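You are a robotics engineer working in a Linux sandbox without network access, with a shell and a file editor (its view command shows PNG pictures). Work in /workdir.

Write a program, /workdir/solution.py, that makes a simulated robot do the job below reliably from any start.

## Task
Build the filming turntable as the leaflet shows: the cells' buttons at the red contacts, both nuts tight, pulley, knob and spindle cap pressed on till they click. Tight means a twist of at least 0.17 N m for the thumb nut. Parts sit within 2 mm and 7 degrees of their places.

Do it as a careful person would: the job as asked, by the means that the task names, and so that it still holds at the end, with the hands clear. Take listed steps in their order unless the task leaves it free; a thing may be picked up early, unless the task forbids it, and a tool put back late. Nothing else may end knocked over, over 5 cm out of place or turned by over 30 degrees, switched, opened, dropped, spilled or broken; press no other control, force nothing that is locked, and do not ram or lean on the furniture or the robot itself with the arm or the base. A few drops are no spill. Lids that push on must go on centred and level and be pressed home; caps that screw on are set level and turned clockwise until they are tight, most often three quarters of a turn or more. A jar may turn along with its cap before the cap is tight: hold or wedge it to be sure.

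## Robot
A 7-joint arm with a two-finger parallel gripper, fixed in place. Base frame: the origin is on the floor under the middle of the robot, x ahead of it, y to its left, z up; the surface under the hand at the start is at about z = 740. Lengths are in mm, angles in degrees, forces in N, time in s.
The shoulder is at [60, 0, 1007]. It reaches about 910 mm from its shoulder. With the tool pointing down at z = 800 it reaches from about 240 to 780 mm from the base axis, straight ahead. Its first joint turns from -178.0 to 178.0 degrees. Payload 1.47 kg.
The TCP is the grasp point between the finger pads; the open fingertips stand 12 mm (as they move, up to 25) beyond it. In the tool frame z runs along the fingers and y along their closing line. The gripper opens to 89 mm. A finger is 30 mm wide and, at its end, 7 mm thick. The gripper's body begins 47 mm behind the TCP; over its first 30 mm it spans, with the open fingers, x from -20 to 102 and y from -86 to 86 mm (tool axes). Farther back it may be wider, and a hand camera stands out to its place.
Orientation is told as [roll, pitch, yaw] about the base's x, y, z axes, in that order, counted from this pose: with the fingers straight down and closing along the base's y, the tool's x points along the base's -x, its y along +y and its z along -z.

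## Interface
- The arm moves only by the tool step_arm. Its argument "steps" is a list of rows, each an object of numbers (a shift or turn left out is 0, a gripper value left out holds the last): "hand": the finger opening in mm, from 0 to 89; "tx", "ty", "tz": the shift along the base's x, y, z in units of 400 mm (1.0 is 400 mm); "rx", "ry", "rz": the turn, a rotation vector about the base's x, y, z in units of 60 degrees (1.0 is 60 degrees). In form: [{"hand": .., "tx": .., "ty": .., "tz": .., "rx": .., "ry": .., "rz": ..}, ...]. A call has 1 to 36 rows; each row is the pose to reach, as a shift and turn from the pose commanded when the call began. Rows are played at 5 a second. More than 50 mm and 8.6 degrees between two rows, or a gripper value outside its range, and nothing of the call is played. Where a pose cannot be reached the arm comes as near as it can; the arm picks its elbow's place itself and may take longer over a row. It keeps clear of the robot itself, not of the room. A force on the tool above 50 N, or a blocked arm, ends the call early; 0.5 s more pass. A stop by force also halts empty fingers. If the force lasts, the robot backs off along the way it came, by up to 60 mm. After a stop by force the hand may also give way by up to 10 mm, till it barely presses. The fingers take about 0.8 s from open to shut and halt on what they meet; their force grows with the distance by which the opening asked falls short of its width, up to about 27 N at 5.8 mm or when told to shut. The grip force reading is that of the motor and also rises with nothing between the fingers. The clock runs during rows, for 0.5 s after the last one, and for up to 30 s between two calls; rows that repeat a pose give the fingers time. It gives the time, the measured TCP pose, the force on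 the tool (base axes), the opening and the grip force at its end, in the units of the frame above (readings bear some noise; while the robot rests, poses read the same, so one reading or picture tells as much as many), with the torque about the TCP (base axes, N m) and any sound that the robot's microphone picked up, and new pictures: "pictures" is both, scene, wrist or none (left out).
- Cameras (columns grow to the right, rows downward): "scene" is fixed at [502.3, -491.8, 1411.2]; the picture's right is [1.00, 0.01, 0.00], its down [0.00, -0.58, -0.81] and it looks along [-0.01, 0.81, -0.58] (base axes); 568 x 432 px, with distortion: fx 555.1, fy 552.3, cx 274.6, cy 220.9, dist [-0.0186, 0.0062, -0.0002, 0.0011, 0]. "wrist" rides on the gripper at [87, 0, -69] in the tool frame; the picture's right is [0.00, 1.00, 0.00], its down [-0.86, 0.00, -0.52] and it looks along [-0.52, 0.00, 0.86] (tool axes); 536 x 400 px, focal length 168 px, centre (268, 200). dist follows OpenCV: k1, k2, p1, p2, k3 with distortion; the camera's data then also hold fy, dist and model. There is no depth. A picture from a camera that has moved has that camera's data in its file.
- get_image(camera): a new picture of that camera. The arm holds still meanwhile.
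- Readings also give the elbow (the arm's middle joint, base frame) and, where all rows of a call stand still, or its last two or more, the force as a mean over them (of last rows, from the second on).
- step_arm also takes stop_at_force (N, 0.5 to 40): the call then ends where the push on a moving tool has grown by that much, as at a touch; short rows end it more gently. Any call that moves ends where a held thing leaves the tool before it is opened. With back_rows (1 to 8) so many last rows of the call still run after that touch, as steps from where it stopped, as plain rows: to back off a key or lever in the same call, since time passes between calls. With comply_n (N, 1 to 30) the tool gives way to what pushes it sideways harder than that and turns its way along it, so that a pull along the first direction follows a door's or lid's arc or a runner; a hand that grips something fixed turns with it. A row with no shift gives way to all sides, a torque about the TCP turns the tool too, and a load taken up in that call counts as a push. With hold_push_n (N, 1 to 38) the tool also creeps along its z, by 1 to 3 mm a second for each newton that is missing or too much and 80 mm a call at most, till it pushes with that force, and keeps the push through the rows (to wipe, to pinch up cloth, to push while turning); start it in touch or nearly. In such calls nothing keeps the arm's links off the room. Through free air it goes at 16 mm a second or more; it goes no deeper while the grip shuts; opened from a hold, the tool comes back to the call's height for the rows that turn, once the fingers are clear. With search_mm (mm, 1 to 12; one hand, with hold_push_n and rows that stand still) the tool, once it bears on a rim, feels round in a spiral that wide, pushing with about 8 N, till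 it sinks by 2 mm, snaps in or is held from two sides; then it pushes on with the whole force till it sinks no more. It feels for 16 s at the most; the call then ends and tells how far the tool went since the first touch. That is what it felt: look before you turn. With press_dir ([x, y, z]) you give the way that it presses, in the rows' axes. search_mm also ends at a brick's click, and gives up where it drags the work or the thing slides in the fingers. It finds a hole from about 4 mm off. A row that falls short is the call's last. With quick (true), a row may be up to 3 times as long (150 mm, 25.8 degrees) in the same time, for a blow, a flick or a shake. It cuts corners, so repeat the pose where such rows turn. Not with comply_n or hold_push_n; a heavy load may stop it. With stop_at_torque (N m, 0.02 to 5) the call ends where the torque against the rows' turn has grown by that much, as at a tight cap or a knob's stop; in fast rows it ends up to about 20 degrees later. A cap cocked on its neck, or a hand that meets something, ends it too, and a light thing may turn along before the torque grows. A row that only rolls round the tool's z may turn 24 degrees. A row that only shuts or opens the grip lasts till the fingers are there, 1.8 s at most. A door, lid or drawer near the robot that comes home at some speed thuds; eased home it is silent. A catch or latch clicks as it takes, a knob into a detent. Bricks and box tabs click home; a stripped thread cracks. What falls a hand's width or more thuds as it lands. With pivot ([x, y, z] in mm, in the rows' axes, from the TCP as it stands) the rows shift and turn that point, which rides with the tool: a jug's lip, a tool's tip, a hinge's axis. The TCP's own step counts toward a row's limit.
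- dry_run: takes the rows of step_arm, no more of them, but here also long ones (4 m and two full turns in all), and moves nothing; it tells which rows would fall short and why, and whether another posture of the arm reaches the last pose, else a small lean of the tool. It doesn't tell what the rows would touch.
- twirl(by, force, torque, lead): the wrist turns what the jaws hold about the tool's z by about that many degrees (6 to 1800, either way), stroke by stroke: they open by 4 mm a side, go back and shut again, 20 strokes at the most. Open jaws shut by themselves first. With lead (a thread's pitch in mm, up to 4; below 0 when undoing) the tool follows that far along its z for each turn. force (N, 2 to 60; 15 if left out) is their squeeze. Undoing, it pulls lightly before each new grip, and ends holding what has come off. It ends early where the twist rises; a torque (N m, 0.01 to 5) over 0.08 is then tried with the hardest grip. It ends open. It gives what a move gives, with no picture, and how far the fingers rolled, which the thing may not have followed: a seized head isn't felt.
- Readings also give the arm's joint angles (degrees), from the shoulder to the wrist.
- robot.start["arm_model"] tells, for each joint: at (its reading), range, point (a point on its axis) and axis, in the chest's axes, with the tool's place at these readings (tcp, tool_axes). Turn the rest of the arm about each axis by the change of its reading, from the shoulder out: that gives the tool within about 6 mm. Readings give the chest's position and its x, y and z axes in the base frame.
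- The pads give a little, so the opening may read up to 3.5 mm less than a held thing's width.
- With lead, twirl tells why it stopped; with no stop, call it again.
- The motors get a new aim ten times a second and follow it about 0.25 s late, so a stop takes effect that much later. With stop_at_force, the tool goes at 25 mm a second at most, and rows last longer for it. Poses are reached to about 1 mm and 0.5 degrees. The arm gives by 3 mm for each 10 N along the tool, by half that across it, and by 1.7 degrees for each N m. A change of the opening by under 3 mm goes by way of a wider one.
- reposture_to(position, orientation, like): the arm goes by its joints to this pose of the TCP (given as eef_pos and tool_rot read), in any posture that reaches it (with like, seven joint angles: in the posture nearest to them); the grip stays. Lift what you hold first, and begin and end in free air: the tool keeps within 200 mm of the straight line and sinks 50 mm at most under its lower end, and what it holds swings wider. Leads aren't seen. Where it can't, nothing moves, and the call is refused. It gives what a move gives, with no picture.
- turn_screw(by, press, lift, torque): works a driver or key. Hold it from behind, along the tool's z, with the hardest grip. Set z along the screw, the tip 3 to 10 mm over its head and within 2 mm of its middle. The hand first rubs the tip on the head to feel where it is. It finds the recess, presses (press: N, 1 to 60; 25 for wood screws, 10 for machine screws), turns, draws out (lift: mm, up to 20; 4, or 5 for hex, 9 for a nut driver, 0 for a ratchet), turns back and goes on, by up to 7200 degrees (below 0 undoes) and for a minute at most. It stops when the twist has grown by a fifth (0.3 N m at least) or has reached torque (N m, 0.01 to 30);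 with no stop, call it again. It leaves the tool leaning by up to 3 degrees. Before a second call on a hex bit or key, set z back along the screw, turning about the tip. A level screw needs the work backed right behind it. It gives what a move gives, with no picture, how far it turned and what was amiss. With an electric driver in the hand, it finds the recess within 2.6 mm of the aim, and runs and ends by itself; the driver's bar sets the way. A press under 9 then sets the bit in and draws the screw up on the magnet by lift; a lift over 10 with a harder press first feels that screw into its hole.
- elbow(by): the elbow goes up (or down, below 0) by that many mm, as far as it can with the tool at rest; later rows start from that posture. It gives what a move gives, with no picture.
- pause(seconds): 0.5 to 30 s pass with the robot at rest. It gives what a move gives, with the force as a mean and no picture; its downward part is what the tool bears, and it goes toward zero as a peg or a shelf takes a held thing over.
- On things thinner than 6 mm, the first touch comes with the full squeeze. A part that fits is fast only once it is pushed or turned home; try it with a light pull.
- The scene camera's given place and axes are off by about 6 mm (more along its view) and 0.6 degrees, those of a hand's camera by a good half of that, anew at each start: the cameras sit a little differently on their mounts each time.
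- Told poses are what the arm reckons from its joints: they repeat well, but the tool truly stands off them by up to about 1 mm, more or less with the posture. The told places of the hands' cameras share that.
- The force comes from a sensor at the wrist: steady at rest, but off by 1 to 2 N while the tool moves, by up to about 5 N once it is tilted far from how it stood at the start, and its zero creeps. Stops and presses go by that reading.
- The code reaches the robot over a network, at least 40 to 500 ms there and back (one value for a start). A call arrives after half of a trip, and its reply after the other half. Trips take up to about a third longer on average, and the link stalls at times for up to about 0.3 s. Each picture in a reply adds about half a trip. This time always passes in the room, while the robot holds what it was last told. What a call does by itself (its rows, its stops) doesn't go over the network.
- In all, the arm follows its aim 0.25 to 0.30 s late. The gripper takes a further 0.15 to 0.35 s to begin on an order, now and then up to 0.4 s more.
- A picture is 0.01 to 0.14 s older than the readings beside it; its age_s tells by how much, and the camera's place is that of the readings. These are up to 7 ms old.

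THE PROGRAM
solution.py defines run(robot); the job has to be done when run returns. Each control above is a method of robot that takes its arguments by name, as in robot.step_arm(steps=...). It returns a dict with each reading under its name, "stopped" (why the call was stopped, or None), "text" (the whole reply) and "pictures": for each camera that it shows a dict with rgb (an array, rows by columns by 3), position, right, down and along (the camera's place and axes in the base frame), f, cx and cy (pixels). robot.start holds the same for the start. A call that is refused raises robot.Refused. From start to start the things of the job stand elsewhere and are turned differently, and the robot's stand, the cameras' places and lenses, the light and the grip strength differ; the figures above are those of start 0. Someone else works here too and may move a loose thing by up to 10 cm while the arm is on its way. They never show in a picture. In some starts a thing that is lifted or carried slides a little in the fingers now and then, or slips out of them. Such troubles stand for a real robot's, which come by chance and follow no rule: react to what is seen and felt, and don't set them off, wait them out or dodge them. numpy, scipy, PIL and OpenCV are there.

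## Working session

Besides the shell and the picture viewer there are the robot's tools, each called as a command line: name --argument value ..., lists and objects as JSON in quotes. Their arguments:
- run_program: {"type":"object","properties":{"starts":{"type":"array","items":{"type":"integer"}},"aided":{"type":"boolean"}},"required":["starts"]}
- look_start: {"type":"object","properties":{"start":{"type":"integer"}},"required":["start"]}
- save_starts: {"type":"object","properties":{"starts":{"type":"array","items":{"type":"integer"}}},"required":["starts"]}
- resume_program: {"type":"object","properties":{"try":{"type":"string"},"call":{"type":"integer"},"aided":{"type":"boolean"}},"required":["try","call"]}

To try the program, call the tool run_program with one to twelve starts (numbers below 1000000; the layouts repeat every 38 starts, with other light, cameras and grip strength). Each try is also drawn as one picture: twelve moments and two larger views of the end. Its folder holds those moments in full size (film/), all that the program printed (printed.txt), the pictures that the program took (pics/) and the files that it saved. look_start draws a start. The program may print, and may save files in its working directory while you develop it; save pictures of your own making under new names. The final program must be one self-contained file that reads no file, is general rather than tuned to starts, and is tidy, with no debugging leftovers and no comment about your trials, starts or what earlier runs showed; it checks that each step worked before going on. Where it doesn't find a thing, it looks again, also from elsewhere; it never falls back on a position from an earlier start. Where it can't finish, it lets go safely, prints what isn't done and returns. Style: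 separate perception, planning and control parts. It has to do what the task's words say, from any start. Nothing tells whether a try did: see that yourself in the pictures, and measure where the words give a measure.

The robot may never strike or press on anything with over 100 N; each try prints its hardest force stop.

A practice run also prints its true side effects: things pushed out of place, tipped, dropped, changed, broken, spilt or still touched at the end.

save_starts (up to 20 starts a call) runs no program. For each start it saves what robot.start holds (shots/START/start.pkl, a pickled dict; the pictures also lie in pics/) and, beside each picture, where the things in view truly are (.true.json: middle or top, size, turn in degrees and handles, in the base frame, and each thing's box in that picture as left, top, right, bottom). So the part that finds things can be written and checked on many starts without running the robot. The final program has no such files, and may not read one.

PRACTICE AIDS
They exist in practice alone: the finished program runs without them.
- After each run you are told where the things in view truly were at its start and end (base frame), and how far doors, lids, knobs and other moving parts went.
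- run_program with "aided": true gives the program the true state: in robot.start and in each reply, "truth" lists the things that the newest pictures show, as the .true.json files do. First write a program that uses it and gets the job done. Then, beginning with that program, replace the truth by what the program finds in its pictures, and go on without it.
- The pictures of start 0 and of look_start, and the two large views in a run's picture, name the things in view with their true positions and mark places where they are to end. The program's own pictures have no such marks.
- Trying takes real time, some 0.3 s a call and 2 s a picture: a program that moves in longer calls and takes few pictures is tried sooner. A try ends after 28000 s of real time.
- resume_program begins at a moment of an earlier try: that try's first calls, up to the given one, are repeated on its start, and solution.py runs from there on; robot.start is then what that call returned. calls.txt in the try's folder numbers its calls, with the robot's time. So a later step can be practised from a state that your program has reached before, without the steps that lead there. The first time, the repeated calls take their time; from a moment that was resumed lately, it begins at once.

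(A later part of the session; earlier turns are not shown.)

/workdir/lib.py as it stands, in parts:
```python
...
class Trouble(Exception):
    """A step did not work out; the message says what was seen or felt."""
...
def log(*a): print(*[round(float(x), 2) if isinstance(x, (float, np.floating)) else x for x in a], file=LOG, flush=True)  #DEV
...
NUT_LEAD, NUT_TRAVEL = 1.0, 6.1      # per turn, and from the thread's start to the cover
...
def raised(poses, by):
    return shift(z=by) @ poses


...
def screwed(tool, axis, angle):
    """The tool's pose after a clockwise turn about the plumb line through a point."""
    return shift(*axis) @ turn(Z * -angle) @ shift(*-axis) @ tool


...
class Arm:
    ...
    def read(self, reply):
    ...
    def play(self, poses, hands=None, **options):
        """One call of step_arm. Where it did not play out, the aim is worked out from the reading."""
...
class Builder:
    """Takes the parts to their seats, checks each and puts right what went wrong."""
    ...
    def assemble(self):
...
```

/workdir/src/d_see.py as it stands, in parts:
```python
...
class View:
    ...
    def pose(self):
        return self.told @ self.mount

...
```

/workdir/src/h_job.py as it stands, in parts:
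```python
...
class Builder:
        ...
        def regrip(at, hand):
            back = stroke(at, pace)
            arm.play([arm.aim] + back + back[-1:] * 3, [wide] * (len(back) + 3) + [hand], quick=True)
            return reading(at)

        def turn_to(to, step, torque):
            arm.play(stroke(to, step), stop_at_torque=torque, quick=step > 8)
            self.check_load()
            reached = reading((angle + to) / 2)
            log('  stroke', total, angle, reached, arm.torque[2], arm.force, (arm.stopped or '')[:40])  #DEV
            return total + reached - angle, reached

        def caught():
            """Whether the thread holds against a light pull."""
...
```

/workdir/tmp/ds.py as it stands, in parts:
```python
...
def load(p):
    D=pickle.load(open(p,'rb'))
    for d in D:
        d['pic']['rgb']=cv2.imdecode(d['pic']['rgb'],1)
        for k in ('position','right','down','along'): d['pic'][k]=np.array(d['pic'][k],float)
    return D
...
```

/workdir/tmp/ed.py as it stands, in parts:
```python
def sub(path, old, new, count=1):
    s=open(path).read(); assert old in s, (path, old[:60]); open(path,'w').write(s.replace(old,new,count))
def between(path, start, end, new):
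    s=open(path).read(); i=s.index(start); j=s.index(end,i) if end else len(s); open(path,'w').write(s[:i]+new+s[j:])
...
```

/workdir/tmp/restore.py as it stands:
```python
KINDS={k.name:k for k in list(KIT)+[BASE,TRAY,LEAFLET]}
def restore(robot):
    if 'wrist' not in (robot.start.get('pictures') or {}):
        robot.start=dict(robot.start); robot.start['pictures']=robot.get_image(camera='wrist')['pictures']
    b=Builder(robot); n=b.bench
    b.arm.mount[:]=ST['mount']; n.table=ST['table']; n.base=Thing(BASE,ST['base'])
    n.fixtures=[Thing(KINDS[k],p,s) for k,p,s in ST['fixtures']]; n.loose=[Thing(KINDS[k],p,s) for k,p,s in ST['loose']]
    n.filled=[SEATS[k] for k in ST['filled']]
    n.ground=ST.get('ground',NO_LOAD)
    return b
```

```bash
cd /workdir; cat src/e_reach.py src/f_plan.py
```

```text
# ======================================================================================================================
# Planning: reach
# ======================================================================================================================

SHOULDER = np.array([60.0, 0.0, 1007.0])
ARM_SPAN = 644.5                     # shoulder to wrist, a little short of the stretched arm
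WRIST_BACK, WRIST_ASIDE = 247.0, 76.0
NEAREST = 255.0                      # the robot's own body keeps the tool this far from its axis
TWIST_LIMIT = 155.0                  # of the last joint, counted from the camera facing away from the shoulder
FINGERS_DOWN = turn(Y * 180)


def azimuth(position):
    return heading(position - SHOULDER)


def stance(pose):
    """A tool pose as numbers that can be blended: distance, azimuth, height, outward and sideways lean, twist."""
    position, along = pose[:3, 3], pose[:3, 2]
    bearing = azimuth(position)
    axis = unit(np.cross(-Z, along)) * np.degrees(np.arccos(np.clip(-along[2], -1, 1)))
    twist = wrap(yaw_of(turn(-axis) @ pose) - bearing)
    return np.array([norm((position - SHOULDER)[:2]), bearing, position[2],
                     -axis @ direction(bearing + 90), axis @ direction(bearing), twist])


def pose_of(distance, bearing, height, outward=0.0, sideways=0.0, twist=0.0):
    lean = turn(sideways * direction(bearing) - outward * direction(bearing + 90))
    position = SHOULDER * [1, 1, 0] + distance * direction(bearing) + Z * height
    return moved(lean @ turn(Z * (bearing + twist + 180)) @ FINGERS_DOWN, position)


def wrist_of(poses):
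    """Where the wrist's joint stands at these tool poses, and the way from it to the tool's axis."""
    along = poses[..., :3, 2]
    flange = poses[..., :3, 3] - WRIST_BACK * along
    aside = unit(flange - SHOULDER - ((flange - SHOULDER) * along).sum(-1, keepdims=True) * along)
    return flange - WRIST_ASIDE * aside, aside


def reachable(poses):
    """Which of these tool poses the arm reaches, short of its full stretch, its body and its last joint's ends."""
    wrist, aside = wrist_of(poses)
    twist = np.degrees(np.arccos(np.clip((aside * poses[..., :3, 0]).sum(-1), -1, 1)))
    inner = np.min([norm((poses @ point)[..., :2]) for point in ((0, 0, 0, 1), (107, 0, -70, 1), (0, 0, -250, 1))], 0)
    return (norm(wrist - SHOULDER) < ARM_SPAN) & (twist < TWIST_LIMIT) & (inner > NEAREST)


def blend(start, end, step=30.0, angle=7.5):
    """Poses from one to another that swing round the shoulder and keep the last joint off its ends."""
    first, last = stance(start), stance(end)
    change = last - first
    change[1] = wrap(change[1])
    length = norm(np.array([change[0], np.radians(change[1]) * max(first[0], last[0]), change[2]]))
    turning = norm(change[3:5]) + abs(change[1] + change[5]) + np.radians(abs(change[1])) * norm(last[3:5])
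    count = int(max(1, np.ceil(length / step), np.ceil(turning / angle)))
    return [pose_of(*(first + change * k / count)) for k in range(1, count)] + [end]


def line(start, end, step=30.0, angle=7.5):
    """Poses along the straight line from one to another."""
    way, swing = end[:3, 3] - start[:3, 3], turn_between(start, end)
    count = int(max(1, np.ceil(norm(way) / step), np.ceil(norm(swing) / angle)))
    return [frame((turn(swing * k / count) @ start)[:3, :3], start[:3, 3] + way * k / count)
            for k in range(1, count + 1)]


# ======================================================================================================================
# Planning: clearance, grips, viewpoints and paths
# ======================================================================================================================

class Relief:
    """The heights of all things round a place. What is above them can be reached straight from above."""

    def __init__(self, things, floor, middle, half=260.0, cell=1.0):
        self.corner, self.cell = middle[:2] - half, cell
        size = int(2 * half / cell) + 1
        self.heights = np.full((size, size), floor, np.float32)
        for solid, berth in [(solid, thing.berth) for thing in things for solid in thing.solids()]:
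            low = np.clip(self.index(solid.edges[:, 0].min(0) - berth) - 1, 0, size)
            high = np.clip(self.index(solid.edges[:, 0].max(0) + berth) + 2, 0, size)
            if len(solid.planes) and (high > low).all():
                cells = np.stack(np.meshgrid(*map(np.arange, low, high), 0, indexing='ij'), -1)[:, :, 0]
                bottom, top = solid.pierce(cells * cell + np.append(self.corner, 0), Z, berth)
                part = self.heights[low[0]:high[0], low[1]:high[1]]
                part[:] = np.where(bottom < top, np.maximum(part, top), part)
        self.widened = {}

    def index(self, points):
        return np.rint((points[..., :2] - self.corner) / self.cell).astype(int)

    def gap(self, poses, points, margin):
        """For each pose, the least height of its points over anything within the margin of them."""
        if margin not in self.widened:
            steps = np.arange(-int(margin / self.cell), int(margin / self.cell) + 1) * self.cell
            self.widened[margin] = cv2.dilate(self.heights, np.uint8(np.hypot(*np.meshgrid(steps, steps)) <= margin))
        gaps = [np.zeros(0)]
        for first in range(0, len(poses), 400):
            some = poses[first:first + 400]
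            placed = points @ some[:, :3, :3].transpose(0, 2, 1) + some[:, None, :3, 3]
            cells = np.clip(self.index(placed), 0, len(self.heights) - 1)
            gaps.append((placed[..., 2] - self.widened[margin][cells[..., 0], cells[..., 1]]).min(1))
        return np.concatenate(gaps)


def twists(poses):
    """How far the camera is turned from facing away from the shoulder."""
    return np.abs(wrap(heading(poses[..., :3, 0]) - azimuth(poses[..., :3, 3])))


def raised(poses, by):
    return shift(z=by) @ poses


@dataclass
class Grip:
    """A tool pose in a thing's frame, the width held and a cost that grows as the hold gets worse."""
    tool: np.ndarray
    width: float
    cost: float
    rank: int


@functools.cache
def grips(kind):
    """All the ways to hold a kind in which the pads cover enough of it and the fingers touch nothing else of it."""
    own = Relief([Thing(kind, np.eye(4))], -100.0, np.zeros(3), 110.0, 0.5)
    found = []
    for rank, hold in enumerate(HOLDS[kind]):
        band, tip = np.linspace(hold.low, hold.high, 21)[:, None] * Z, fingertip(hold.width)
        length = hold.high - hold.low
        depths = np.append(np.linspace(hold.least + 0.8, length + 2, 5), length + 4.5)
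        tried = []
        for along, yaw, pitch, roll, slide, depth in itertools.product(
                hold.along, hold.yaws, hold.pitches, hold.rolls, hold.slide, depths):
            sunk = depth + hold.width / 2 * np.sin(np.radians(abs(roll)))
            tool = (shift(z=hold.high) @ turn(Z * yaw) @ turn(X * roll) @ turn(Y * pitch) @ FINGERS_DOWN
                    @ shift(-slide, 0, sunk - tip))
            sides = [apply(inverse(tool), band + direction(yaw + 90.0) * side * hold.width / 2) for side in (-1, 1)]
            covered = min(np.mean((np.abs(side[:, 0]) < 13.5) & (side[:, 2] < tip - 0.5)) for side in sides)
            if covered * length >= hold.least:
                cost = (3 * (1 - covered) + 0.15 * max(0, 12 - depth) + abs(pitch) / 8 + abs(roll) / 3 + abs(slide) / 10
                        + 3 * rank)
                tried.append(Grip(shift(along) @ tool, hold.width, cost + abs(along) / 10, rank))
        clear = own.gap(np.array([grip.tool for grip in tried]), finger_points(hold.width + 4.5), 0.5) > 0.9
        found += [grip for grip, fine in zip(tried, clear) if fine]
    return found


@functools.cache
def own_turns(kind, any_yaw=False):
    """The turns that bring a kind onto itself; or all that keep it level."""
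    yaws = range(0, 360, 15 if any_yaw else kind.symmetry or 15)
    rolls = {CELL: range(-24, 25, 8 if any_yaw else 2), BALL: (0, -7, 7)}.get(kind, [0])
    pitches = range(-48, 49, 8) if kind is BALL else [0]
    middle = shift(z=kind.height / 2)
    return np.array([middle @ turn(Z * yaw) @ turn(X * roll) @ turn(Y * pitch) @ inverse(middle)
                     for roll, pitch, yaw in itertools.product(rolls, pitches, yaws)])


@functools.cache
def hand_points(width, spare):
    return np.concatenate([finger_points(width), finger_points(width + spare)]), body_points(width + spare)


def hand_costs(tools, widths, relief, spare):
    """What it costs to have the fingers at these poses, shut and open by the spare width; inf where they can't be."""
    costs = np.where(reachable(tools) & reachable(raised(tools, 25.0)), lean_of(tools) / 12 + twists(tools) / 200, np.inf)
    for width in np.unique(widths):
        fingers, body = hand_points(width, spare)
        for points, margin, above, penalty in ((fingers, 1.0, 0.9, np.inf), (body, 8.0, 4.0, np.inf),
                                               (fingers, 2.3, 0.9, 2.5), (fingers, 4.5, 0.9, 1.0), (fingers, 1.0, 1.9, 0.8)):
            some = np.flatnonzero(np.isfinite(costs) & (widths == width))
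            costs[some[relief.gap(tools[some], points, margin) < above]] += penalty
    return costs


def best_tools(pose, turns, options, relief, spare, sweep=0):
    """For each grip, the cheapest tool pose that holds a thing so at this pose or a turn of it, and its cost.

    With a sweep, the hand must be able to go on clockwise through that many of the turns."""
    tools = pose @ turns[None] @ np.array([grip.tool for grip in options])[:, None]
    widths = np.repeat([grip.width for grip in options], len(turns))
    costs = hand_costs(tools.reshape(-1, 4, 4), widths, relief, spare).reshape(len(options), -1)
    costs = np.max([np.roll(costs, k, 1) for k in range(sweep + 1)], 0)
    return tools[np.arange(len(options)), costs.argmin(1)], costs.min(1)


PICK_SPARE, RELEASE_SPARE = 8.0, 4.5
LEAST_STROKE = 75                    # the shortest stroke in which a nut is screwed on


@dataclass
class Transfer:
    """The tool's pose in a thing's frame, the width held and how the thing is turned in its goal's frame."""
    tool: np.ndarray
    width: float
    turn: np.ndarray
    cost: float


def plan_transfer(thing, goal, others, table, exact=True):
    """The best grip that suits both where a thing lies and its goal, or None.

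    An exact transfer ends at a seat; any other leaves the thing level, turned any way."""
    kind = thing.kind
    if kind in TUMBLING and tilt_of(thing.pose) > FALLEN:
        return None if exact else plan_righting(thing, goal, others, table)
    here, there = Relief(others, table, thing.position), Relief(others, table, goal[:3, 3])
    options = sorted((grip for grip in grips(kind) if not (exact and kind in (BOARD, CELL) and grip.rank)),
                     key=lambda grip: grip.cost)
    sweep = LEAST_STROKE // 15 if exact and kind is NUT else 0
    best, put_turns = None, own_turns(kind, not exact)
    for first in range(0, len(options), 40):
        some = options[first:first + 40]
        if best and best.cost < some[0].cost + 1:
            break
        takes, costs = best_tools(thing.pose, own_turns(kind), some, here, PICK_SPARE)
        for grip, take, cost in zip(some, takes, costs + [grip.cost for grip in some]):
            if cost < (best.cost if best else np.inf):
                (put,), (more,) = best_tools(goal, put_turns, [grip], there, RELEASE_SPARE, sweep)
                if cost + more < (best.cost if best else np.inf):
                    tool = inverse(thing.pose) @ take
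                    best = Transfer(tool, grip.width, inverse(goal) @ put @ inverse(tool), cost + more)
    return best


def leaning_costs(tools, width, relief, spare):
    """The hand's costs where it may lean so far that the wrist's housing comes near the things."""
    costs = hand_costs(tools, np.full(len(tools), width), relief, spare)
    housings = moved(np.tile(np.eye(4), (len(tools), 1, 1)), wrist_of(tools)[0])
    return np.where(relief.gap(housings, patch(110, 110, -60), 20.0) > 5, costs, np.inf)


def plan_righting(thing, spot, others, table):
    """A transfer that turns a fallen thing about the fingers' closing line, or None.

    It ends at a spot, so nearly upright that it stands when it is let go, or else ready for a next such turn."""
    kind, top = thing.kind, thing.pose[:3, 2]
    hold = HOLDS[kind][0]
    middle = apply(thing.pose, Z * (hold.low + hold.high) / 2)
    bearings = heading(top) + np.arange(0, 360, 180 if top[2] > -0.95 else 30)
    ways = np.array(list(itertools.product(bearings, range(-56, 57, 8), (0, -5, 5, -9, 9, -12, 12), (0.5, 2.5, 4.5, 7))))
    takes = np.array([upright(*middle, bearing) @ turn(Y * pitch) @ FINGERS_DOWN @ shift(slide, 0, depth - fingertip(hold.width))
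                      for bearing, pitch, slide, depth in ways])
    costs = leaning_costs(takes, hold.width, Relief(others, table, middle, 340.0), PICK_SPARE)
    costs += np.abs(ways[:, 2]) / 6 + 8 / (ways[:, 3] + 0.5)
    tools, costs = inverse(thing.pose) @ takes[np.isfinite(costs)], costs[np.isfinite(costs)]
    there, plans = Relief(others, table, spot[:3, 3], 340.0), []
    for lean, fall in itertools.product(range(-32, 57, 8), (0, 3, 7) if len(tools) else ()):
        goals = laid(kind, pose_of(0.0, azimuth(spot[:3, 3]), 0.0, lean) @ inverse(tools), spot[:3, 3] + Z * fall)
        tilts = tilt_of(goals)
        outcomes = np.select([tilts < 30, np.abs(tilts - 90) < 20, tilts > 165], [tilts / 4, 20 + np.abs(tilts - 90) / 2, 50], np.inf)
        some = np.flatnonzero(np.isfinite(outcomes))
        totals = costs[some] + outcomes[some] + fall / 1.5 + leaning_costs(goals[some] @ tools[some], hold.width, there, RELEASE_SPARE)
        plans += [Transfer(tools[k], hold.width, inverse(spot) @ goals[k], total) for k, total in zip(some, totals) if total < np.inf]
    return min(plans, key=lambda plan: plan.cost, default=None)


def plan_put(load, width, spots, things, table):
    """The pose of a held thing at the first of some spots where the hand can set it down, or None."""
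    for spot in spots:
        tools, costs = best_tools(raised(spot, 6), own_turns(load.kind, True), [Grip(inverse(load.pose), width, 0, 0)],
                                  Relief(things, table, spot[:3, 3]), RELEASE_SPARE)
        if np.isfinite(costs[0]):
            return raised(tools[0] @ load.pose, -6)
    return None


def screwed(tool, axis, angle):
    """The tool's pose after a clockwise turn about the plumb line through a point."""
    return shift(*axis) @ turn(Z * -angle) @ shift(*-axis) @ tool


def plan_stroke(tool, axis, width, things, table):
    """The angles, from where the hand now holds a nut, between which it has room to turn it."""
    angles = np.arange(-165, 166, 15)
    tools = np.array([screwed(tool, axis, angle) for angle in angles])
    free = np.isfinite(hand_costs(tools, np.full(len(tools), width), Relief(things, table, axis), RELEASE_SPARE))
    free &= np.abs(stance(tool)[5] - angles) < TWIST_LIMIT - 10
    runs = ndimage.label(free | ((angles >= 0) & (angles <= LEAST_STROKE)))[0]
    angles = angles[runs == runs[len(angles) // 2]]
    return max(angles[0], angles[-1] - 165), angles[-1]


HOOK_WIDTH = 78.0


def plan_hook(cover, others, table):
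    """A tool pose with the open fingers' corners behind the cover's far edge and the way to draw it in, or None."""
    away = cover.pose[:3, 1] * np.sign(cover.pose[:3, 1] @ direction(azimuth(cover.position)))
    tools = []
    for lean, gap in itertools.product(range(8, 57, 4), (4, 6)):
        corner = cover.position + away * (27 + gap + 6 * np.tan(np.radians(lean))) - Z * 2
        tools.append(shift(*corner) @ turn(Z * heading(away)) @ turn(Y * (180 - lean)) @ turn(Z * 180)
                     @ shift(15, 0, -fingertip(HOOK_WIDTH)))
    tools = np.array(tools)
    costs = hand_costs(tools, np.full(len(tools), HOOK_WIDTH), Relief(others + [cover], table, cover.position), 0.0)
    return (tools[costs.argmin()], -away) if np.isfinite(costs.min()) else None


def free_spots(kind, things, ground, table, near):
    """Poses on the bare table and in easy reach where a kind can wait, the best first."""
    relief = Relief(things, table, ground.mean(0), 600.0, 3.0)
    room = ndimage.distance_transform_edt(relief.heights < table + 1) * relief.cell - kind.radius
    hull = cv2.convexHull(ground[:, :2].astype(np.float32))
    spots = []
    for distance, bearing in itertools.product(range(330, 640, 15), np.arange(-50, 50, 2.0) + azimuth(ground.mean(0))):
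        point = pose_of(distance, bearing, table)[:3, 3]
        if cv2.pointPolygonTest(hull, tuple(point[:2]), True) > kind.radius / 2 + 10:
            spare = room[tuple(np.clip(relief.index(point), 0, len(room) - 1))]
            if spare > 8:
                spots.append((norm(point - near) / 30 - min(spare, 40), shift(*point)))
    return [pose for _, pose in sorted(spots, key=lambda spot: spot[0])]


def within_reach(pose):
    """The pose, drawn toward the shoulder or pushed away from it as far as need be."""
    inward = -direction(azimuth(pose[:3, 3]))
    tries = (moved(pose, inward * by * way) for by in range(0, 150, 3) for way in (1, -1))
    return next((each for each in tries if reachable(each)), pose)


def safe_height(poses, things, table, width, load):
    """The height of the TCP at which hand and load clear all things, small unknown ones too, at all these poses."""
    poses = np.array(poses)
    relief = Relief(things, table + 20, poses[:, :3, 3].mean(0), apart(poses[0], poses[-1]) / 2 + 450, 3.0)
    points = np.concatenate([finger_points(width)[::3], body_points(width), load])
    return (poses[:, 2, 3] + 11 - relief.gap(poses, points, 10.0)).max()


def route(start, end, things, table, width, load):
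    """Poses from start to end: straight up, across above all things and straight down, with a rest at each corner."""
    height = max(safe_height([start] + blend(start, end, 8.0, 4.0), things, table, width, load), min(start[2, 3], end[2, 3]))
    first, last = (within_reach(raised(pose, max(0.0, height - pose[2, 3]))) for pose in (start, end))
    up = line(start, first, 20.0) + [first] if first[2, 3] > start[2, 3] + 1 else []
    down = [last] * 2 + line(last, end, 15.0) if last[2, 3] > end[2, 3] + 1 else [end]
    return up + [within_reach(pose) for pose in blend(first, last, 24.0 if len(load) else 42.0)] + down


def viewpoint(target, things, table, camera, start, height, aside):
    """A free tool pose, not far from the start, from which the camera looks down on the target."""
    relief = Relief(things, table + 22, target, 400.0, 3.0)
    bearing = azimuth(target)
    poses, costs = [], []
    for lean, twist, up, back in itertools.product((0, 12, 24, 36), range(-120, 121, 30), (0, 25, 55, 90), (0, 35, 70, 110)):
        tool = pose_of(0.0, bearing, 0.0, lean, 0.0, twist)
        eye = target - direction(bearing) * back + direction(bearing + 90) * aside + Z * (height + up)
        tool = moved(tool, eye - (tool @ camera)[:3, 3])
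        x, y, z = apply(inverse(tool @ camera), target)
        if abs(x) < 0.9 * z and -0.7 * z < y < 0.05 * z:
            poses.append(tool)
            costs.append(up / 25 + back / 25 + lean / 30 + abs(twist - stance(start)[5]) / 150)
    poses = np.array(poses)
    fine = reachable(poses) & (relief.gap(poses, np.concatenate([finger_points(OPEN), body_points(OPEN)]), 9.0) > 8)
    if not fine.any():
        raise Trouble('there is no room to look at a place')
    return poses[np.argmin(np.where(fine, costs, np.inf))]
```

```bash
cd /workdir; ls runs | tail -20; cat runs/024*/log.txt | cut -c1-220 | head -90; cat tmp/x4.py; cat exp.py; cat tmp/sm.sh
```

```text
021_start106
021_start111
021_start113
021_start76
021_start81
021_start85
021_start97
021_start98
022_start98
023_start114
023_start117
023_start125
023_start129
023_start132
023_start134
023_start139
023_start146
023_start148
023_start150
024_start134
     259.1 P0 [473.7 402.8 843.5] w 88.9 0.0 F [ 0.2 -0.6 -0.1] T [0.07 0.04 0.  ] 
== thumb nut 259.1 call 0
     261.9 P1 [469.8 185.2 812.3] w 88.9 0.1 F [ 0.1 -0.3 -0.2] T [0.03 0.02 0.  ] 
     263.8 P2 [438.6 244.8 812.3] w 88.9 0.1 F [ 0.2 -0.1 -0.3] T [0.01 0.04 0.  ] 
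  seen thumb nut [540.32 195.91 741.1 ] [ 0.03 -0.43  0.  ] 0.7 0
  seen ball [543.42 191.13 741.1 ] [  3.61 -13.47 -12.17] 0.12 0
  seen thumb nut [530.08 255.24 741.1 ] [ 0.04 -0.53  0.  ] 0.75 0
  plan 0.53 [534.91  28.5  767.73   0.     0.     1.5 ] [674.24  44.68 806.73   0.     0.    43.9 ] [ 0.   -0.   26.63] 25
     266.4 P3 [530.3 255.2 795.5] w 46.8 0.1 F [ 0.2 -0.2  0.2] T [ 0.02  0.04 -0.01] 
  last look 0.95 0.89
     268.4  [530.2 255.2 795.5] w 32.8 0.0 F [ 0.3 -0.6  0.1] T [0.08 0.07 0.  ] 
     271.7  [530.  255.7 767.4] w 32.8 0.1 F [ 0.3 -0.2  0. ] T [0.02 0.06 0.  ] 
     273.2 P4 [530.  255.7 767.4] w 24.5 25.9 F [ 0.3 -0.2 -0.1] T [0.01 0.05 0.  ] 
  gripped [-0.18  0.38 -0.33] width 24.5 25
     275.0  [529.9 255.5 787.5] w 24.5 25.8 F [ 0.4 -0.5 -0.6] T [ 0.05  0.07 -0.01] 
     278.9 P5 [539.3 474.1 829.2] w 24.1 26.0 F [ 0.3 -0.6 -0.3] T [ 0.08  0.06 -0.01] 
  slide 1.75 0 0.47 still [0.25] best 1.75 0 0.47
  shows base [0.8  0.96] [-0.06 -0.11  0.  ]
  base [ 0.02 -0.36 -0.15] -0.13 [0.79]
     280.5  [539.1 474.  821.8] w 24.1 26.1 F [ 0.4 -0.4 -0.5] T [ 0.05  0.08 -0.01] 
     283.3  [539.2 474.  814.3] w 24.1 25.9 F [ 0.2 -1.   0.6] T [ 0.12  0.07 -0.01] stopped in row 11: the force on the tool changed by as much as was ask
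  depth [-0.38  0.39  6.15] []
  strokes 0 165 20.0
     285.9  [539.2 474.1 814.2] w 24.1 25.9 F [ 0.3 -0.3  2.6] T [0.01 0.06 0.  ] 
  stroke 0.0 0.0 165.2 0.0 [ 0.3 -0.3  2.6] 
     287.1  [539.1 473.8 816.1] w 24.1 25.9 F [ 0.3 -0.4 -0.6] T [ 0.04  0.06 -0.01] 
  pull 2.6 [ 0.3 -0.4 -0.6] 2.6 [ 0.04  0.06 -0.01]
     288.4  [539.2 474.3 814.3] w 24.1 25.4 F [-0.2 -0.8  1.1] T [0.04 0.05 0.  ] 
     292.3  [539.1 474.2 813.1] w 22.3 0.1 F [ 0.  -0.4  0.3] T [ 0.04  0.02 -0.01] 
     294.7  [538.6 473.7 812.7] w 22.3 0.2 F [ 0.2 -0.2 -0.6] T [ 0.01  0.05 -0.01] 
!! trouble the thumb nut has left the fingers call 15
     296.2  [539.1 473.7 813.1] w 29.2 0.1 F [ 0.5 -0.4 -0.2] T [ 0.05  0.09 -0.01] 
     298.6  [539.3 473.6 842.9] w 29.2 0.1 F [ 0.  -0.6  0. ] T [ 0.07  0.02 -0.01] 
     301.1 P6 [511.6 501.8 861.9] w 88.6 0.1 F [ 0.3 -0.5 -0.2] T [ 0.06  0.06 -0.01] 
     305.2 P7 [444.1 447.1 861.9] w 88.6 0.1 F [ 0.3 -0.4 -0.2] T [ 0.05  0.07 -0.01] 
  found thumb nut 0 [(array([587.92, 534.16, 741.1 ]), np.float64(0.56), 0)]
  LOST thumb nut from [530.1  255.27 741.1 ] at [538.6 473.7 812.7] call 19 [([212.0, 698.0, 757.0], 0)]
     310.4 P8 [468.5 391.6 872.1] w 88.6 0.1 F [ 0.4 -0.2  0. ] T [ 0.01  0.08 -0.01] 
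     312.6 P9 [405.3 447.9 872. ] w 88.6 0.1 F [ 0.3 -0.6  0.2] T [ 0.07  0.06 -0.01] 
  shows base [0.76 0.93] [-0.25  0.46  0.  ]
     316.1 P10 [472.7 132.8 812.7] w 88.6 0.1 F [ 0.4 -0.6  0. ] T [ 0.06  0.08 -0.01] 
     318.0 P11 [447.6 194.9 812.5] w 88.6 0.1 F [ 0.3 -0.7 -0.2] T [ 0.08  0.07 -0.01] 
  seen ball [565.17 175.22 741.1 ] [-1.68  0.59  0.  ] 0.44 0
  seen ball [539.9  204.57 753.59] [ 0.09 -0.03  0.32] 0.52 0
  seen thumb nut [540.2  196.43 741.1 ] [-0.12  0.52  0.  ] 0.71 0
  move aside ball
     320.4 P12 [473.8 140.6 827.7] w 88.6 0.2 F [ 0.4 -0.1  0. ] T [ 0.01  0.08 -0.01] 
     322.4 P13 [447.6 202.7 827.3] w 88.6 0.0 F [ 0.2 -0.6 -0.2] T [0.06 0.05 0.  ] 
  seen ball [565.35 175.25 741.1 ] [0.18 0.02 0.  ] 0.5 0
  seen thumb nut [540.37 196.18 741.1 ] [ 0.18 -0.25  0.  ] 0.77 0
  seen ball [540.19 204.66 752.35] [ 0.29  0.09 -1.24] 0.49 0
  stage 0.55 [521.98  23.08 780.17   0.     0.     6.92] [516.01 260.16 741.1 ] [ 0.   -0.   27.82] 16 tilt 0.0 0.0 [525.    29.71 768.92   0.     0.     0.29]
     329.7 P14 [540.1 205.1 807.9] w 37.4 0.1 F [ 0.1 -0.5 -0.1] T [ 0.05  0.03 -0.02] 
  last look 0.71 0.52
  TRUTH steel ball [ 26.84 -29.76 -12.35] yaw -79 tilt 0
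  TRUTH steel ball [-0.16  0.24  0.65] yaw 138 tilt 0
     331.8  [540.  205.1 807.9] w 23.8 0.1 F [ 0.2 -0.7 -0.1] T [ 0.09  0.05 -0.01] 
     335.0  [540.2 204.3 780. ] w 23.8 0.1 F [ 0.1 -0.6  0.4] T [ 0.07  0.03 -0.01] 
     336.5 P15 [540.2 204.7 780. ] w 15.8 25.5 F [ 0.2 -0.7  0. ] T [ 0.09  0.04 -0.02] 
  gripped [-0.05 -0.22 -0.17] width 15.8 16
     338.3  [539.7 204.8 799.6] w 15.8 25.6 F [ 0.3 -0.4 -0.5] T [ 0.04  0.07 -0.02] 
     340.2 P16 [515.7 260.9 799.7] w 15.8 25.7 F [ 0.2 -0.5 -0.3] T [ 0.05  0.05 -0.01] 
  slide 0.0 0 0.84 still [0.84] best 0.0 0 0.84
  TRUTH steel ball [0.27 0.19 0.95] yaw 138 tilt 1
     342.4  [516.2 260.4 778.7] w 15.8 26.1 F [ 0.1 -0.7 -0.1] T [ 0.09  0.03 -0.01] 
     345.9  [516.2 260.2 767. ] w 15.8 25.7 F [ 0.  -0.4  0.2] T [ 0.04  0.   -0.01] stopped in row 14: the force on the tool changed by as much as was ask
     347.4  [516.1 260.2 767. ] w 21.2 0.1 F [ 0.3 -0.7  0. ] T [ 0.08  0.06 -0.01] 
     349.4  [515.8 260.1 801.7] w 21.2 0.0 F [ 0.2 -0.8  0.1] T [ 0.1   0.05 -0.01] 
     351.7 P17 [472.7 132.4 812.3] w 88.9 0.0 F [ 0.2 -0.6 -0.1] T [ 0.06  0.05 -0.01] 
     353.6 P18 [448.1 195.2 813. ] w 88.9 0.1 F [ 0.1 -0.3 -0.4] T [ 0.02  0.03 -0.01] 
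  seen ball [565.49 174.89 741.1 ] [ 0.14 -0.36  0.  ] 0.48 0
  seen ball [516.24 259.12 741.1 ] [ 0.23 -1.04  0.  ] 0.49 0
  seen thumb nut [540.15 196.02 741.1 ] [-0.23 -0.16  0.  ] 0.76 0
  plan 0.7 [518.62  22.21 767.73   0.     0.   -37.21] [673.91  44.66 806.73   0.     0.    43.79] [ 0.   -0.   26.63] 25
     356.8 P19 [540.2 195.8 794.8] w 47.2 0.1 F [-0.2 -0.6 -0.3] T [ 0.06 -0.01 -0.02] 
  last look 0.95 0.9
     358.7  [540.1 195.7 794.8] w 33.1 0.0 F [ 0.1 -0.6 -0.1] T [ 0.07  0.03 -0.01] 
     362.0  [539.9 196.3 767.8] w 33.1 0.2 F [ 0.3 -0.7  0. ] T [ 0.09  0.05 -0.01] 
     363.4 P20 [539.9 196.3 768.1] w 24.8 26.1 F [-0.1 -0.7  0.5] T [ 0.07  0.04 -0.02] 
  gripped [0.15 0.   0.37] width 24.8 25
     365.2  [540.  196.1 787.4] w 24.8 25.9 F [ 0.2 -0.5 -0.4] T [ 0.06  0.05 -0.02] 
     370.0 P21 [539.9 473.6 829.4] w 24.8 25.7 F [ 0.3 -0.9 -0.6] T [ 0.1   0.06 -0.01] 
  slide 0.0 0 0.28 still [0.28] best 0.0 0 0.28
  shows base [0.79 0.96] [-0.86 -0.18  0.  ]
  base [-0.39 -0.03  0.04] -0.02 [0.79]
     372.0  [538.9 473.4 820.4] w 24.8 26.2 F [-0.1 -0.4 -0.5] T [ 0.03 -0.01 -0.01] 
     374.3  [539.4 473.3 812.2] w 24.5 26.2 F [ 0.1 -0.9  0.4] T [ 0.07 -0.03 -0.03] stopped in row 8: the force on the tool changed by as much as was aske
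  depth [0.2  0.77 5.1 ] []
  strokes 0 165 20.0
     376.8  [539.  475.6 811.4] w 24.5 26.1 F [-0.8  2.2 -1. ] T [0.2  0.05 0.  ] 
def run(robot):
    b=restore(robot)
    try: b.assemble()
    except SystemExit: pass
"""usage: exp.py RUN STATE script  -> solution.py = lib + restore(robot) + script"""
import sys,base64,subprocess
subprocess.run('./mk.sh')
run,state,script=sys.argv[1:4]
blob=base64.b64encode(open(f'runs/{run}/state{int(state):02d}.pkl','rb').read()).decode()
lib=open('lib.py').read()
open('solution.py','w').write(lib+f'''

import base64
ST=pickle.loads(base64.b64decode("{blob}"))
'''+open('tmp/restore.py').read()+open(script).read())
#!/bin/bash
# one-line-per-part summary of unusual events
for r in "$@"; do echo "### $r $(grep -m1 '^table' /workdir/runs/$r/log.txt | cut -c1-12) grip $(grep -m1 -B1 gripped /workdir/runs/$r/log.txt | grep -o 'w [0-9.]* [0-9.]*' | cut -d' ' -f3)"
python - "$r" <<'PY'
import sys,re
cur='';ev=[];strokes=[]
def flush():
    global ev,strokes
    if strokes:
        ev.append('N%d:'%strokes[-1][0]+','.join('%d%s'%(b-a,'s' if s else '') for t,a,b,s in strokes[-4:])+' stops%d'%sum(s for *_,s in strokes))
    if ev: print(' ',cur,'|',' ; '.join(ev))
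    ev=[];strokes=[]
nd=0
for l in open(f'/workdir/runs/{sys.argv[1]}/log.txt'):
    if l.startswith('     '):
        if 'out of reach' in l or 'force on the tool' in l and 'asked' not in l and 'as much' not in l: ev.append('RAW '+l.split(']')[-1].strip()[:90])
        if 'crack' in l: ev.append('CRACK')
        continue
    l=re.sub(r' +',' ',l.replace('np.float64','').replace('array','')).strip()
    if l.startswith('=='): flush(); cur=l[3:]; nd=0
    elif l.startswith('stroke '): p=l.split(); strokes.append((float(p[1]),float(p[2]),float(p[3]),'stopped' in l))
    elif l.startswith(('!!','LOST','move aside','peck','not there','gone','righting','regain')): ev.append(l[:130].replace('the arm was stopped in','').replace('; the commanded pose is now the measured one',''))
    elif l.startswith('draw'): ev.append('draw')
    elif l.startswith('stage'): ev.append(l[:10])
    elif l.startswith('slide') and l.split()[1:3]!=['0.0','0']: ev.append(l[:42])
    elif l.startswith('depth'):
        v=[float(x) for x in l[l.index('[')+1:l.index(']')].split()]
        exp={'cell':(0,6),'thumb':(6,),'ball':(4,),'spindle':(0,1.5),'platter':(0.5,)}.get(cur.split()[0],(0,))
        if min(abs(v[2]-e) for e in exp)>1.3 or max(abs(v[0]),abs(v[1]))>1.3: ev.append('d%s%s'%(v,'S'*('snap' in l)))
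    elif l.startswith('examined'):
        v=[float(x) for x in l[l.index('[')+1:l.index(']')].split()]; p=l.split()
        if float(p[-1])<.85*float(p[-3]) or float(p[-3])<.45: ev.append('ex%s %s/%s'%(v,p[-3],p[-1]))
flush()
PY
done
```

```bash
cd /workdir; for r in runs/01[5-9]* runs/02*; do grep -H -A2 '^  slide' $r/log.txt | grep -v '^--' | awk '/slide/{p=0; if ($3!="0.0" || $4!="0") p=1} p' | grep -E 'slide|TRUTH' | sed 's/runs.//; s/.log.txt//' | cut -c1-150; done
```

```text
016_start24:  slide -1.0 0 0.66 still [0.51] best -0.75 6 0.69
016_start24:  slide -0.75 0 0.73 still [0.66] best -1.0 0 0.73
016_start24-  TRUTH control board [-0.71  0.42  0.67] yaw 0 tilt 2
016_start24:  slide 0.0 6 0.66 still [0.46] best 0.25 6 0.66
016_start24-  TRUTH thrust bearing [ 0.41  0.68 -0.01] yaw 63 tilt 0
016_start24:  slide 0.0 9 0.83 still [0.67] best -1.25 6 0.85
016_start24:  slide 0.5 0 0.79 still [0.72] best 2.5 -21 0.81
016_start24-  TRUTH drive pulley [-0.49  0.12  0.21] yaw 151 tilt 0
016_start24:  slide -1.0 0 0.78 still [0.7] best -1.0 0 0.78
016_start24-  TRUTH steel ball [ 0.37 -0.17  0.1 ] yaw -127 tilt 0
016_start24:  slide -0.75 0 0.74 still [0.68] best -0.75 0 0.74
016_start24-  TRUTH steel ball [ 0.66 -0.42 -0.2 ] yaw -142 tilt 1
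017_start21:  slide 0.0 4 0.61 still [0.48] best 0.0 4 0.61
017_start21-  TRUTH teal cell [  0.78 -15.28 -38.67] yaw 0 tilt 11
017_start21-  TRUTH teal cell [-1.89  0.09 -0.11] yaw 0 tilt 32
017_start21:  slide 4.25 0 0.33 still [-0.] best 4.5 0 0.33
017_start8:  slide 1.0 0 0.77 still [0.66] best 1.0 0 0.77
017_start8-  TRUTH idler wheel [ 0.31 -0.54  1.1 ] yaw -146 tilt 0
017_start8:  slide 2.25 0 0.34 still [0.23] best 2.25 0 0.34
017_start8-  TRUTH steel ball [ 1.72 -0.52  1.  ] yaw -26 tilt 3
017_start8:  slide 1.25 0 0.8 still [0.7] best 1.25 0 0.8
017_start8-  TRUTH steel ball [1.91 0.2  0.65] yaw 179 tilt 47
020_start48:  slide 2.75 0 0.88 still [0.74] best 2.0 2 0.91
020_start48-  TRUTH cell cover [ 0.29 -0.03 -3.21] yaw -180 tilt 2
020_start50:  slide 1.5 0 0.43 still [0.31] best 1.5 0 0.43
020_start50-  TRUTH small motor [-1.21 -0.03  0.1 ] yaw 178 tilt 0
020_start50:  slide 2.0 0 0.57 still [0.47] best 2.0 0 0.57
020_start50-  TRUTH steel ball [0.68 0.24 0.61] yaw -71 tilt 1
021_start106:  slide 1.5 0 0.75 still [0.56] best 1.5 0 0.75
021_start106-  TRUTH idler wheel [ 0.77  0.76 -1.3 ] yaw -161 tilt 0
021_start111:  slide 7.75 0 0.21 still [-0.08] best 7.75 0 0.21
021_start111-  TRUTH steel ball [-2.91  0.95  0.41] yaw -105 tilt 16
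021_start113:  slide 1.0 0 0.35 still [0.24] best 1.0 0 0.35
021_start113-  TRUTH steel ball [ 0.81 -1.1  -0.1 ] yaw 17 tilt 1
021_start81:  slide 1.25 0 0.63 still [0.5] best 1.5 0 0.63
021_start81-  TRUTH idler wheel [0.71 1.6  0.99] yaw 9 tilt 0
021_start85:  slide 3.25 0 0.31 still [0.09] best 3.25 0 0.31
021_start85-  TRUTH small motor [ 1.05 -0.63 -3.31] yaw 178 tilt 3
021_start85:  slide 2.5 0 0.86 still [0.63] best 2.5 0 0.86
021_start85-  TRUTH drive wheel [ 0.15  0.24 -2.1 ] yaw -106 tilt 0
021_start97:  slide 2.5 0 0.71 still [0.57] best 2.0 -4 0.75
021_start97-  TRUTH teal cell [ 1.17 -0.26 -0.97] yaw 0 tilt 11
021_start97:  slide 1.75 0 0.75 still [0.6] best 2.0 0 0.75
021_start97-  TRUTH drive pulley [0.38 0.9  0.35] yaw 163 tilt 0
021_start97:  slide 7.5 0 0.28 still [-0.19] best 7.5 0 0.28
021_start97-  TRUTH steel ball [0.92 0.82 2.45] yaw -52 tilt 1
021_start98:  slide 1.25 0 0.92 still [0.82] best 1.5 0 0.92
021_start98-  TRUTH cell cover [-0.99  1.15  0.89] yaw 180 tilt 0
021_start98:  slide 8.75 0 0.2 still [-0.13] best 8.75 0 0.2
021_start98-  TRUTH steel ball [0.1  0.32 1.2 ] yaw -119 tilt 0
022_start98:  slide 1.5 0 0.79 still [0.65] best 1.75 0 0.79
023_start117:  slide 11.75 0 0.27 still [0.08] best 11.75 0 0.27
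023_start117-  TRUTH steel ball [ 0.55 -0.62  0.29] yaw -80 tilt 16
023_start125:  slide 1.0 0 0.02 still [-0.18] best 7.5 0 0.07
023_start125-  TRUTH steel ball [-0.72  0.21  2.91] yaw -26 tilt 16
023_start129:  slide 3.75 0 0.84 still [0.46] best 3.75 0 0.84
023_start129-  TRUTH drive wheel [-0.21 -0.9  -3.  ] yaw -72 tilt 1
023_start129:  slide 3.0 0 0.84 still [0.45] best 3.0 0 0.84
023_start129-  TRUTH walnut riser [ 0.29 -0.83 -3.19] yaw 91 tilt 0
023_start132:  slide 1.75 0 0.14 still [-0.09] best 1.75 0 0.14
023_start132-  TRUTH steel ball [-0.73 -0.45 -0.4 ] yaw -122 tilt 1
023_start134:  slide 1.75 0 0.56 still [0.29] best 1.75 0 0.56
023_start146:  slide 3.25 0 0.58 still [0.13] best 3.25 0 0.58
023_start146-  TRUTH small motor [-0.7   0.05 -3.27] yaw -3 tilt 2
023_start148:  slide 7.5 0 0.76 still [-0.36] best 7.5 0 0.76
023_start148:  slide 6.0 0 0.26 still [-0.03] best 6.0 0 0.26
023_start148-  TRUTH steel ball [-0.5  -0.96  2.8 ] yaw -62 tilt 1
024_start134:  slide 1.75 0 0.47 still [0.25] best 1.75 0 0.47
```

```bash
cd /workdir; sed -n 90,130p runs/024*/log.txt | cut -c1-200; grep -h 'strokes' runs/02[0-3]*/log.txt | sort | uniq -c | sort -rn; grep -h -B1 'strokes' runs/02[0-3]*/log.txt | grep depth | awk '{print}' | cut -c1-60 | tr '\n' ' '
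```

```text
     376.8  [539.  475.6 811.4] w 24.5 26.1 F [-0.8  2.2 -1. ] T [0.2  0.05 0.  ] 
  stroke 0.0 0.0 165.1 0.0 [-0.8  2.2 -1. ] 
     378.1  [539.  475.6 811.4] w 24.5 25.8 F [ 1.   4.5 -5.8] T [0.25 0.02 0.01] 
  resync 3.12
  pull -1.0 [ 1.   4.5 -5.8] -0.0 [0.25 0.02 0.01]
     379.4  [539.  475.6 811.4] w 24.5 26.4 F [ 2.1  6.3 -6.2] T [0.22 0.04 0.  ] 
  resync 1.86
     383.9  [539.6 469.8 813.9] w 24.8 7.4 F [-2.6 -1.7  0.3] T [0.07 0.05 0.  ] 
     386.3  [539.4 473.7 814.6] w 24.1 6.0 F [-0.3  4.4  0. ] T [0.17 0.   0.  ] 
  stroke 165.1 -0.5 164.7 0.0 [-0.3  4.4  0. ] 
     387.6  [539.4 472.6 815.2] w 24.1 5.0 F [ 0.3  3.4 -2.4] T [ 0.13  0.   -0.01] 
  resync 2.13
  pull 0.0 [ 0.3  3.4 -2.4] 4.26 [ 0.13  0.   -0.01]
     388.8  [539.7 472.5 815. ] w 24.1 6.5 F [-3.5 -1.6  3.7] T [ 0.07  0.1  -0.01] 
  resync 4.27
     393.3  [539.4 472.7 807.6] w 24.8 6.9 F [-1.3 -0.8  0.4] T [ 0.07  0.07 -0.01] 
     396.5  [539.3 473.  807.1] w 24.1 4.6 F [-0.7 -0.2 -0.4] T [ 0.08  0.01 -0.03] 
  stroke 330.3 0.0 165.0 -0.03 [-0.7 -0.2 -0.4] 
     397.8  [539.7 472.8 808.9] w 24.1 4.1 F [-2.6 -1.3 -2.6] T [ 0.08  0.03 -0.01] 
  resync 4.21
  pull -0.4 [-2.6 -1.3 -2.6] -1.58 [ 0.08  0.03 -0.01]
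     399.1  [539.5 473.3 810.7] w 24.1 5.3 F [-2.  -2.6 -4.1] T [ 0.01  0.03 -0.02] 
     405.1  [539.4 473.4 812.5] w 24.8 7.2 F [-0.8 -1.3  1.7] T [0.1  0.04 0.  ] 
     407.6  [539.5 473.  810.6] w 24.1 5.6 F [-1.6 -2.   1.3] T [ 0.03  0.07 -0.02] 
  stroke 495.3 0.0 165.6 -0.02 [-1.6 -2.   1.3] 
     408.9  [539.5 473.1 810.7] w 24.1 5.3 F [ 0.3 -2.4 -6. ] T [ 0.05  0.   -0.04] 
  resync 1.95
  pull 1.3 [ 0.3 -2.4 -6. ] 0.68 [ 0.05  0.   -0.04]
     410.1  [539.4 473.1 810.6] w 24.1 5.4 F [-0.9 -4.9  0. ] T [-0.04  0.1  -0.02] 
     27   strokes 0 165 20.0
      7   strokes 0 75 20.0
      4   strokes 0 75 8.0
      3   strokes -15 75 20.0
      2   strokes 0 90 8.0
      2   strokes -15 75 8.0
      1   strokes 0 90 20.0
      1   strokes 0 105 20.0
      1   strokes -30 105 8.0
  depth [0.36 0.07 5.9 ] []   depth [ 0.55 -0.37  6.1 ] []   depth [ 0.34 -0.61  6.  ] []   depth [ 0.16 -0.22  6.2 ] []   depth [0.93 0.2  6.  ] []   depth [0.58 0.15 5.7 ] []   depth [0.21 0.31 5.7 ] []   depth [-0.02 -0.32  5.7 ] []   depth [ 0.04 -0.09  5.6 ] []   depth [-0.2  0.   5.1] []   depth [-0.09 -0.57  5.5 ] []   depth [-0.25 -0.38  5.3 ] []   depth [-0.21  0.2   5.9 ] []   depth [-0.36  0.02  6.29] []   depth [-0.26  0.31  5.5 ] []   depth [-0.23  0.72  5.6 ] []   depth [0.38 0.03 5.6 ] []   depth [0.46 0.15 5.7 ] []   depth [-0.13 -0.36  5.6 ] []   depth [-0.26 -0.26  5.3 ] []   depth [ 1.08 -0.29  5.21] []   depth [0.53 0.14 5.5 ] []   depth [ 0.   -0.64  5.  ] []   depth [-0.31  0.24  5.3 ] []   depth [-0.62  0.14  5.  ] []   depth [-0.14 -0.08  5.5 ] []   depth [0.38 0.15 5.9 ] []   depth [0.73 0.24 5.  ] []   depth [ 0.15 -0.04  5.2 ] []   depth [-0.13  0.74  5.8 ] []   depth [0.07 0.55 5.6 ] []   depth [-0.11  0.26  5.  ] []   depth [-0.12 -0.12  5.6 ] []   depth [-0.21  0.64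  5.8 ] []   depth [0.35 0.34 5.6 ] []   depth [ 0.29 -0.29  5.6 ] []   depth [-0.39 -0.31  5.7 ] []   depth [-0.78  0.06  6.3 ] []   depth [0.1  0.63 6.35] []   depth [0.3  0.76 5.5 ] []   depth [-0.3  -0.04  6.1 ] []   depth [-0.82  0.39  5.79] []   depth [0.56 0.83 5.39] []   depth [0.7  0.13 6.49] []   depth [0.59 0.07 5.5 ] []   depth [-0.1   0.23  5.7 ] []   depth [0.68 0.04 6.1 ] []   depth [0.76 0.01 6.2 ] [] 
```

```bash
cd /workdir; export OMP_NUM_THREADS=1 OPENBLAS_NUM_THREADS=1; cat tmp/ed.py; python - <<'E'
exec(open('tmp/ed.py').read())
between(h,'        def caught():','        if not tight:\n            if not arm.feel','''        def caught():
            """Whether the thread holds against a light pull."""
            at = arm.aim
            arm.play([raised(at, 3.5)] * 3)
            pull = -arm.force[2]
            log('  pull', arm.force, arm.pose[2, 3] - at[2, 3])  #DEV
            arm.play([at] * 2)
            return pull > 3

        turns, tight = travel / NUT_LEAD, False
        while not tight and total < 360 * (turns + 3):
            late, fresh = total > 360 * (turns - 1.5), total == 0
            total, angle = turn_to(last, min(pace, 12.0) if late else pace, 0.12)
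            if arm.stopped and not fresh or arm.stopped and travel < NUT_TRAVEL:
                pass
            jammed = arm.stopped
            if fresh and not caught():
                raise Trouble('the thumb nut does not take its thread')
            if jammed:
                for torque in (0.33, 0.28, 0.2):
                    angle = regrip(min(angle, last - 52), 0)
                    total, angle = turn_to(angle + 52, 1.5, torque)
                tight = bool(arm.stopped)
            if not tight:
                angle = regrip(first, 0 if late else soft)
''')
E
grep -n 'def caught' -A45 src/h_job.py
```

```text
def sub(path, old, new, count=1):
    s=open(path).read(); assert old in s, (path, old[:60]); open(path,'w').write(s.replace(old,new,count))
def between(path, start, end, new):
    s=open(path).read(); i=s.index(start); j=s.index(end,i) if end else len(s); open(path,'w').write(s[:i]+new+s[j:])
c='src/c_kit.py'; d='src/d_see.py'; e='src/e_reach.py'; f='src/f_plan.py'; g='src/g_arm.py'; h='src/h_job.py'
490:        def caught():
491-            """Whether the thread holds against a light pull."""
492-            at = arm.aim
493-            arm.play([raised(at, 3.5)] * 3)
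494-            pull = -arm.force[2]
495-            log('  pull', arm.force, arm.pose[2, 3] - at[2, 3])  #DEV
496-            arm.play([at] * 2)
497-            return pull > 3
498-
499-        turns, tight = travel / NUT_LEAD, False
500-        while not tight and total < 360 * (turns + 3):
501-            late, fresh = total > 360 * (turns - 1.5), total == 0
502-            total, angle = turn_to(last, min(pace, 12.0) if late else pace, 0.12)
503-            if arm.stopped and not fresh or arm.stopped and travel < NUT_TRAVEL:
504-                pass
505-            jammed = arm.stopped
506-            if fresh and not caught():
507-                raise Trouble('the thumb nut does not take its thread')
508-            if jammed:
509-                for torque in (0.33, 0.28, 0.2):
510-                    angle = regrip(min(angle, last - 52), 0)
511-                    total, angle = turn_to(angle + 52, 1.5, torque)
512-                tight = bool(arm.stopped)
513-            if not tight:
514-                angle = regrip(first, 0 if late else soft)
515-        if not tight:
516-            if not arm.feel(raised(arm.aim, 5), 5, 1.0):
517-                raise Trouble('the thumb nut does not take its thread')
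518-            arm.follow([raised(arm.aim, -1)])
519-            print('A thumb nut is on its thread, but it was not felt to be tight.')
520-            log('!! not felt tight')  #DEV
521-        if total < 360 * (turns - 2.5):
522-            log('!! tight early', total)  #DEV
523-            print('A thumb nut got tight sooner than expected.')
524-
525-    def verify(self, seat, fast):
526-        """Looks whether a part is in its seat. If it is not, it counts as loose again, unless it was felt to be fast."""
527-        bench, kind = self.bench, seat.kind
528-        for height in (135.0, 160.0):
529-            seen, off = bench.examine(seat, height)
530-            if seen.score > 0.6 * kind.least and off < 2.0:
531-                return
532-        if seen.score > kind.least and off > 2.5 and not fast:
533-            bench.loose.append(seen)
534-            bench.upset.add(kind)
535-            self.astray = None
```

```bash
cd /workdir; export OMP_NUM_THREADS=1 OPENBLAS_NUM_THREADS=1; python - <<'E'
exec(open('tmp/ed.py').read())
sub(h,'''            if arm.stopped and not fresh or arm.stopped and travel < NUT_TRAVEL:
                pass
            jammed = arm.stopped
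''','''            resisting = arm.stopped
''')
sub(h,"            if jammed:\n","            if resisting:\n")
E
cat > tmp/x5.py <<'E'
def probe(self, travel=NUT_TRAVEL):
    arm=self.arm
    start, axis = arm.pose, (arm.pose @ self.load.pose)[:3, 3]
    a=0
    for to in (0,20,40,60,75,120,165):
        if to: arm.play([raised(screwed(start, axis, each), -0.8) for each in np.linspace(a,to,2+int((to-a)/20))[1:]], stop_at_torque=0.12, quick=True)
        a=to
        at=arm.aim
        arm.play([raised(at,3.5)]*3)
        log('  PULL',to,arm.force,arm.pose[2,3]-at[2,3])
        p=-arm.force[2]
        arm.play([at]*2)
    if p<3: raise Trouble('not caught')
    raise SystemExit
Builder.screw=probe
def run(robot):
    b=restore(robot)
    try: b.assemble()
    except SystemExit: pass
E
python exp.py 023_start134 3 tmp/x5.py
```

```text
(no output)
```

resume_program --try "023_start134" --call 77 --aided true

```text
start 134: the program ran to its end; ended at 306 s after 30 calls; force stops 0; side effects: tt nut1 is still touched; picture: runs/025_start134/film.png
truly, at the start (base frame, mm): turntable base middle [495.0, 485.0, 773.0], turned -61.0 degrees; small motor middle [419.0, 355.0, 752.0], turned -115.0 degrees; idler wheel middle [228.0, 491.0, 747.0], turned -73.0 degrees; thrust bearing middle [291.0, 426.0, 744.0], turned -91.0 degrees; drive wheel middle [218.0, 582.0, 748.0], turned 140.0 degrees; steel ball middle [567.0, 175.0, 748.0], turned -79.0 degrees; steel ball middle [642.0, 155.0, 748.0], turned -116.0 degrees; steel ball middle [367.0, 401.0, 748.0], turned 134.0 degrees; steel ball middle [540.0, 205.0, 761.0], turned 138.0 degrees; cell cover middle [736.0, 364.0, 759.0], turned -47.0 degrees; control board middle [786.0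, 223.0, 751.0], turned 52.0 degrees; turntable platter middle [368.0, 685.0, 747.0], turned -45.0 degrees; walnut riser middle [212.0, 698.0, 757.0], turned 37.0 degrees; drive pulley middle [370.0, 417.0, 746.0], turned -132.0 degrees; teal cell middle [628.0, 321.0, 757.0], turned -47.0 degrees; teal cell middle [685.0, 260.0, 757.0], turned -47.0 degrees
truly, at the end (base frame, mm): turntable base middle [495.0, 484.0, 773.0], turned -61.0 degrees; small motor middle [419.0, 355.0, 752.0], turned -115.0 degrees; idler wheel middle [228.0, 491.0, 747.0], turned -73.0 degrees; thrust bearing middle [291.0, 426.0, 744.0], turned -91.0 degrees; drive wheel middle [218.0, 582.0, 748.0], turned 140.0 degrees; steel ball middle [567.0, 175.0, 748.0], turned -79.0 degrees; steel ball middle [642.0, 155.0, 748.0], turned -116.0 degrees; steel ball middle [367.0, 401.0, 748.0], turned 134.0 degrees; steel ball middle [540.0, 205.0, 761.0], turned 138.0 degrees; cell cover middle [560.0, 435.0, 777.0], turned 119.0 degrees; control board middle [786.0, 223.0, 751.0], turned 52.0 degrees; turntable platter middle [368.0, 685.0, 747.0], turned -45.0 degrees; walnut riser middle [212.0, 698.0, 757.0], turned 37.0 degrees; drive pulley middle [370.0, 417.0, 746.0], turned -132.0 degrees; teal cell middle [547.0, 429.0, 763.0], turned -62.0 degrees; thumb nut middle [539.0, 475.0, 791.0], turned -123.0 degrees
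```

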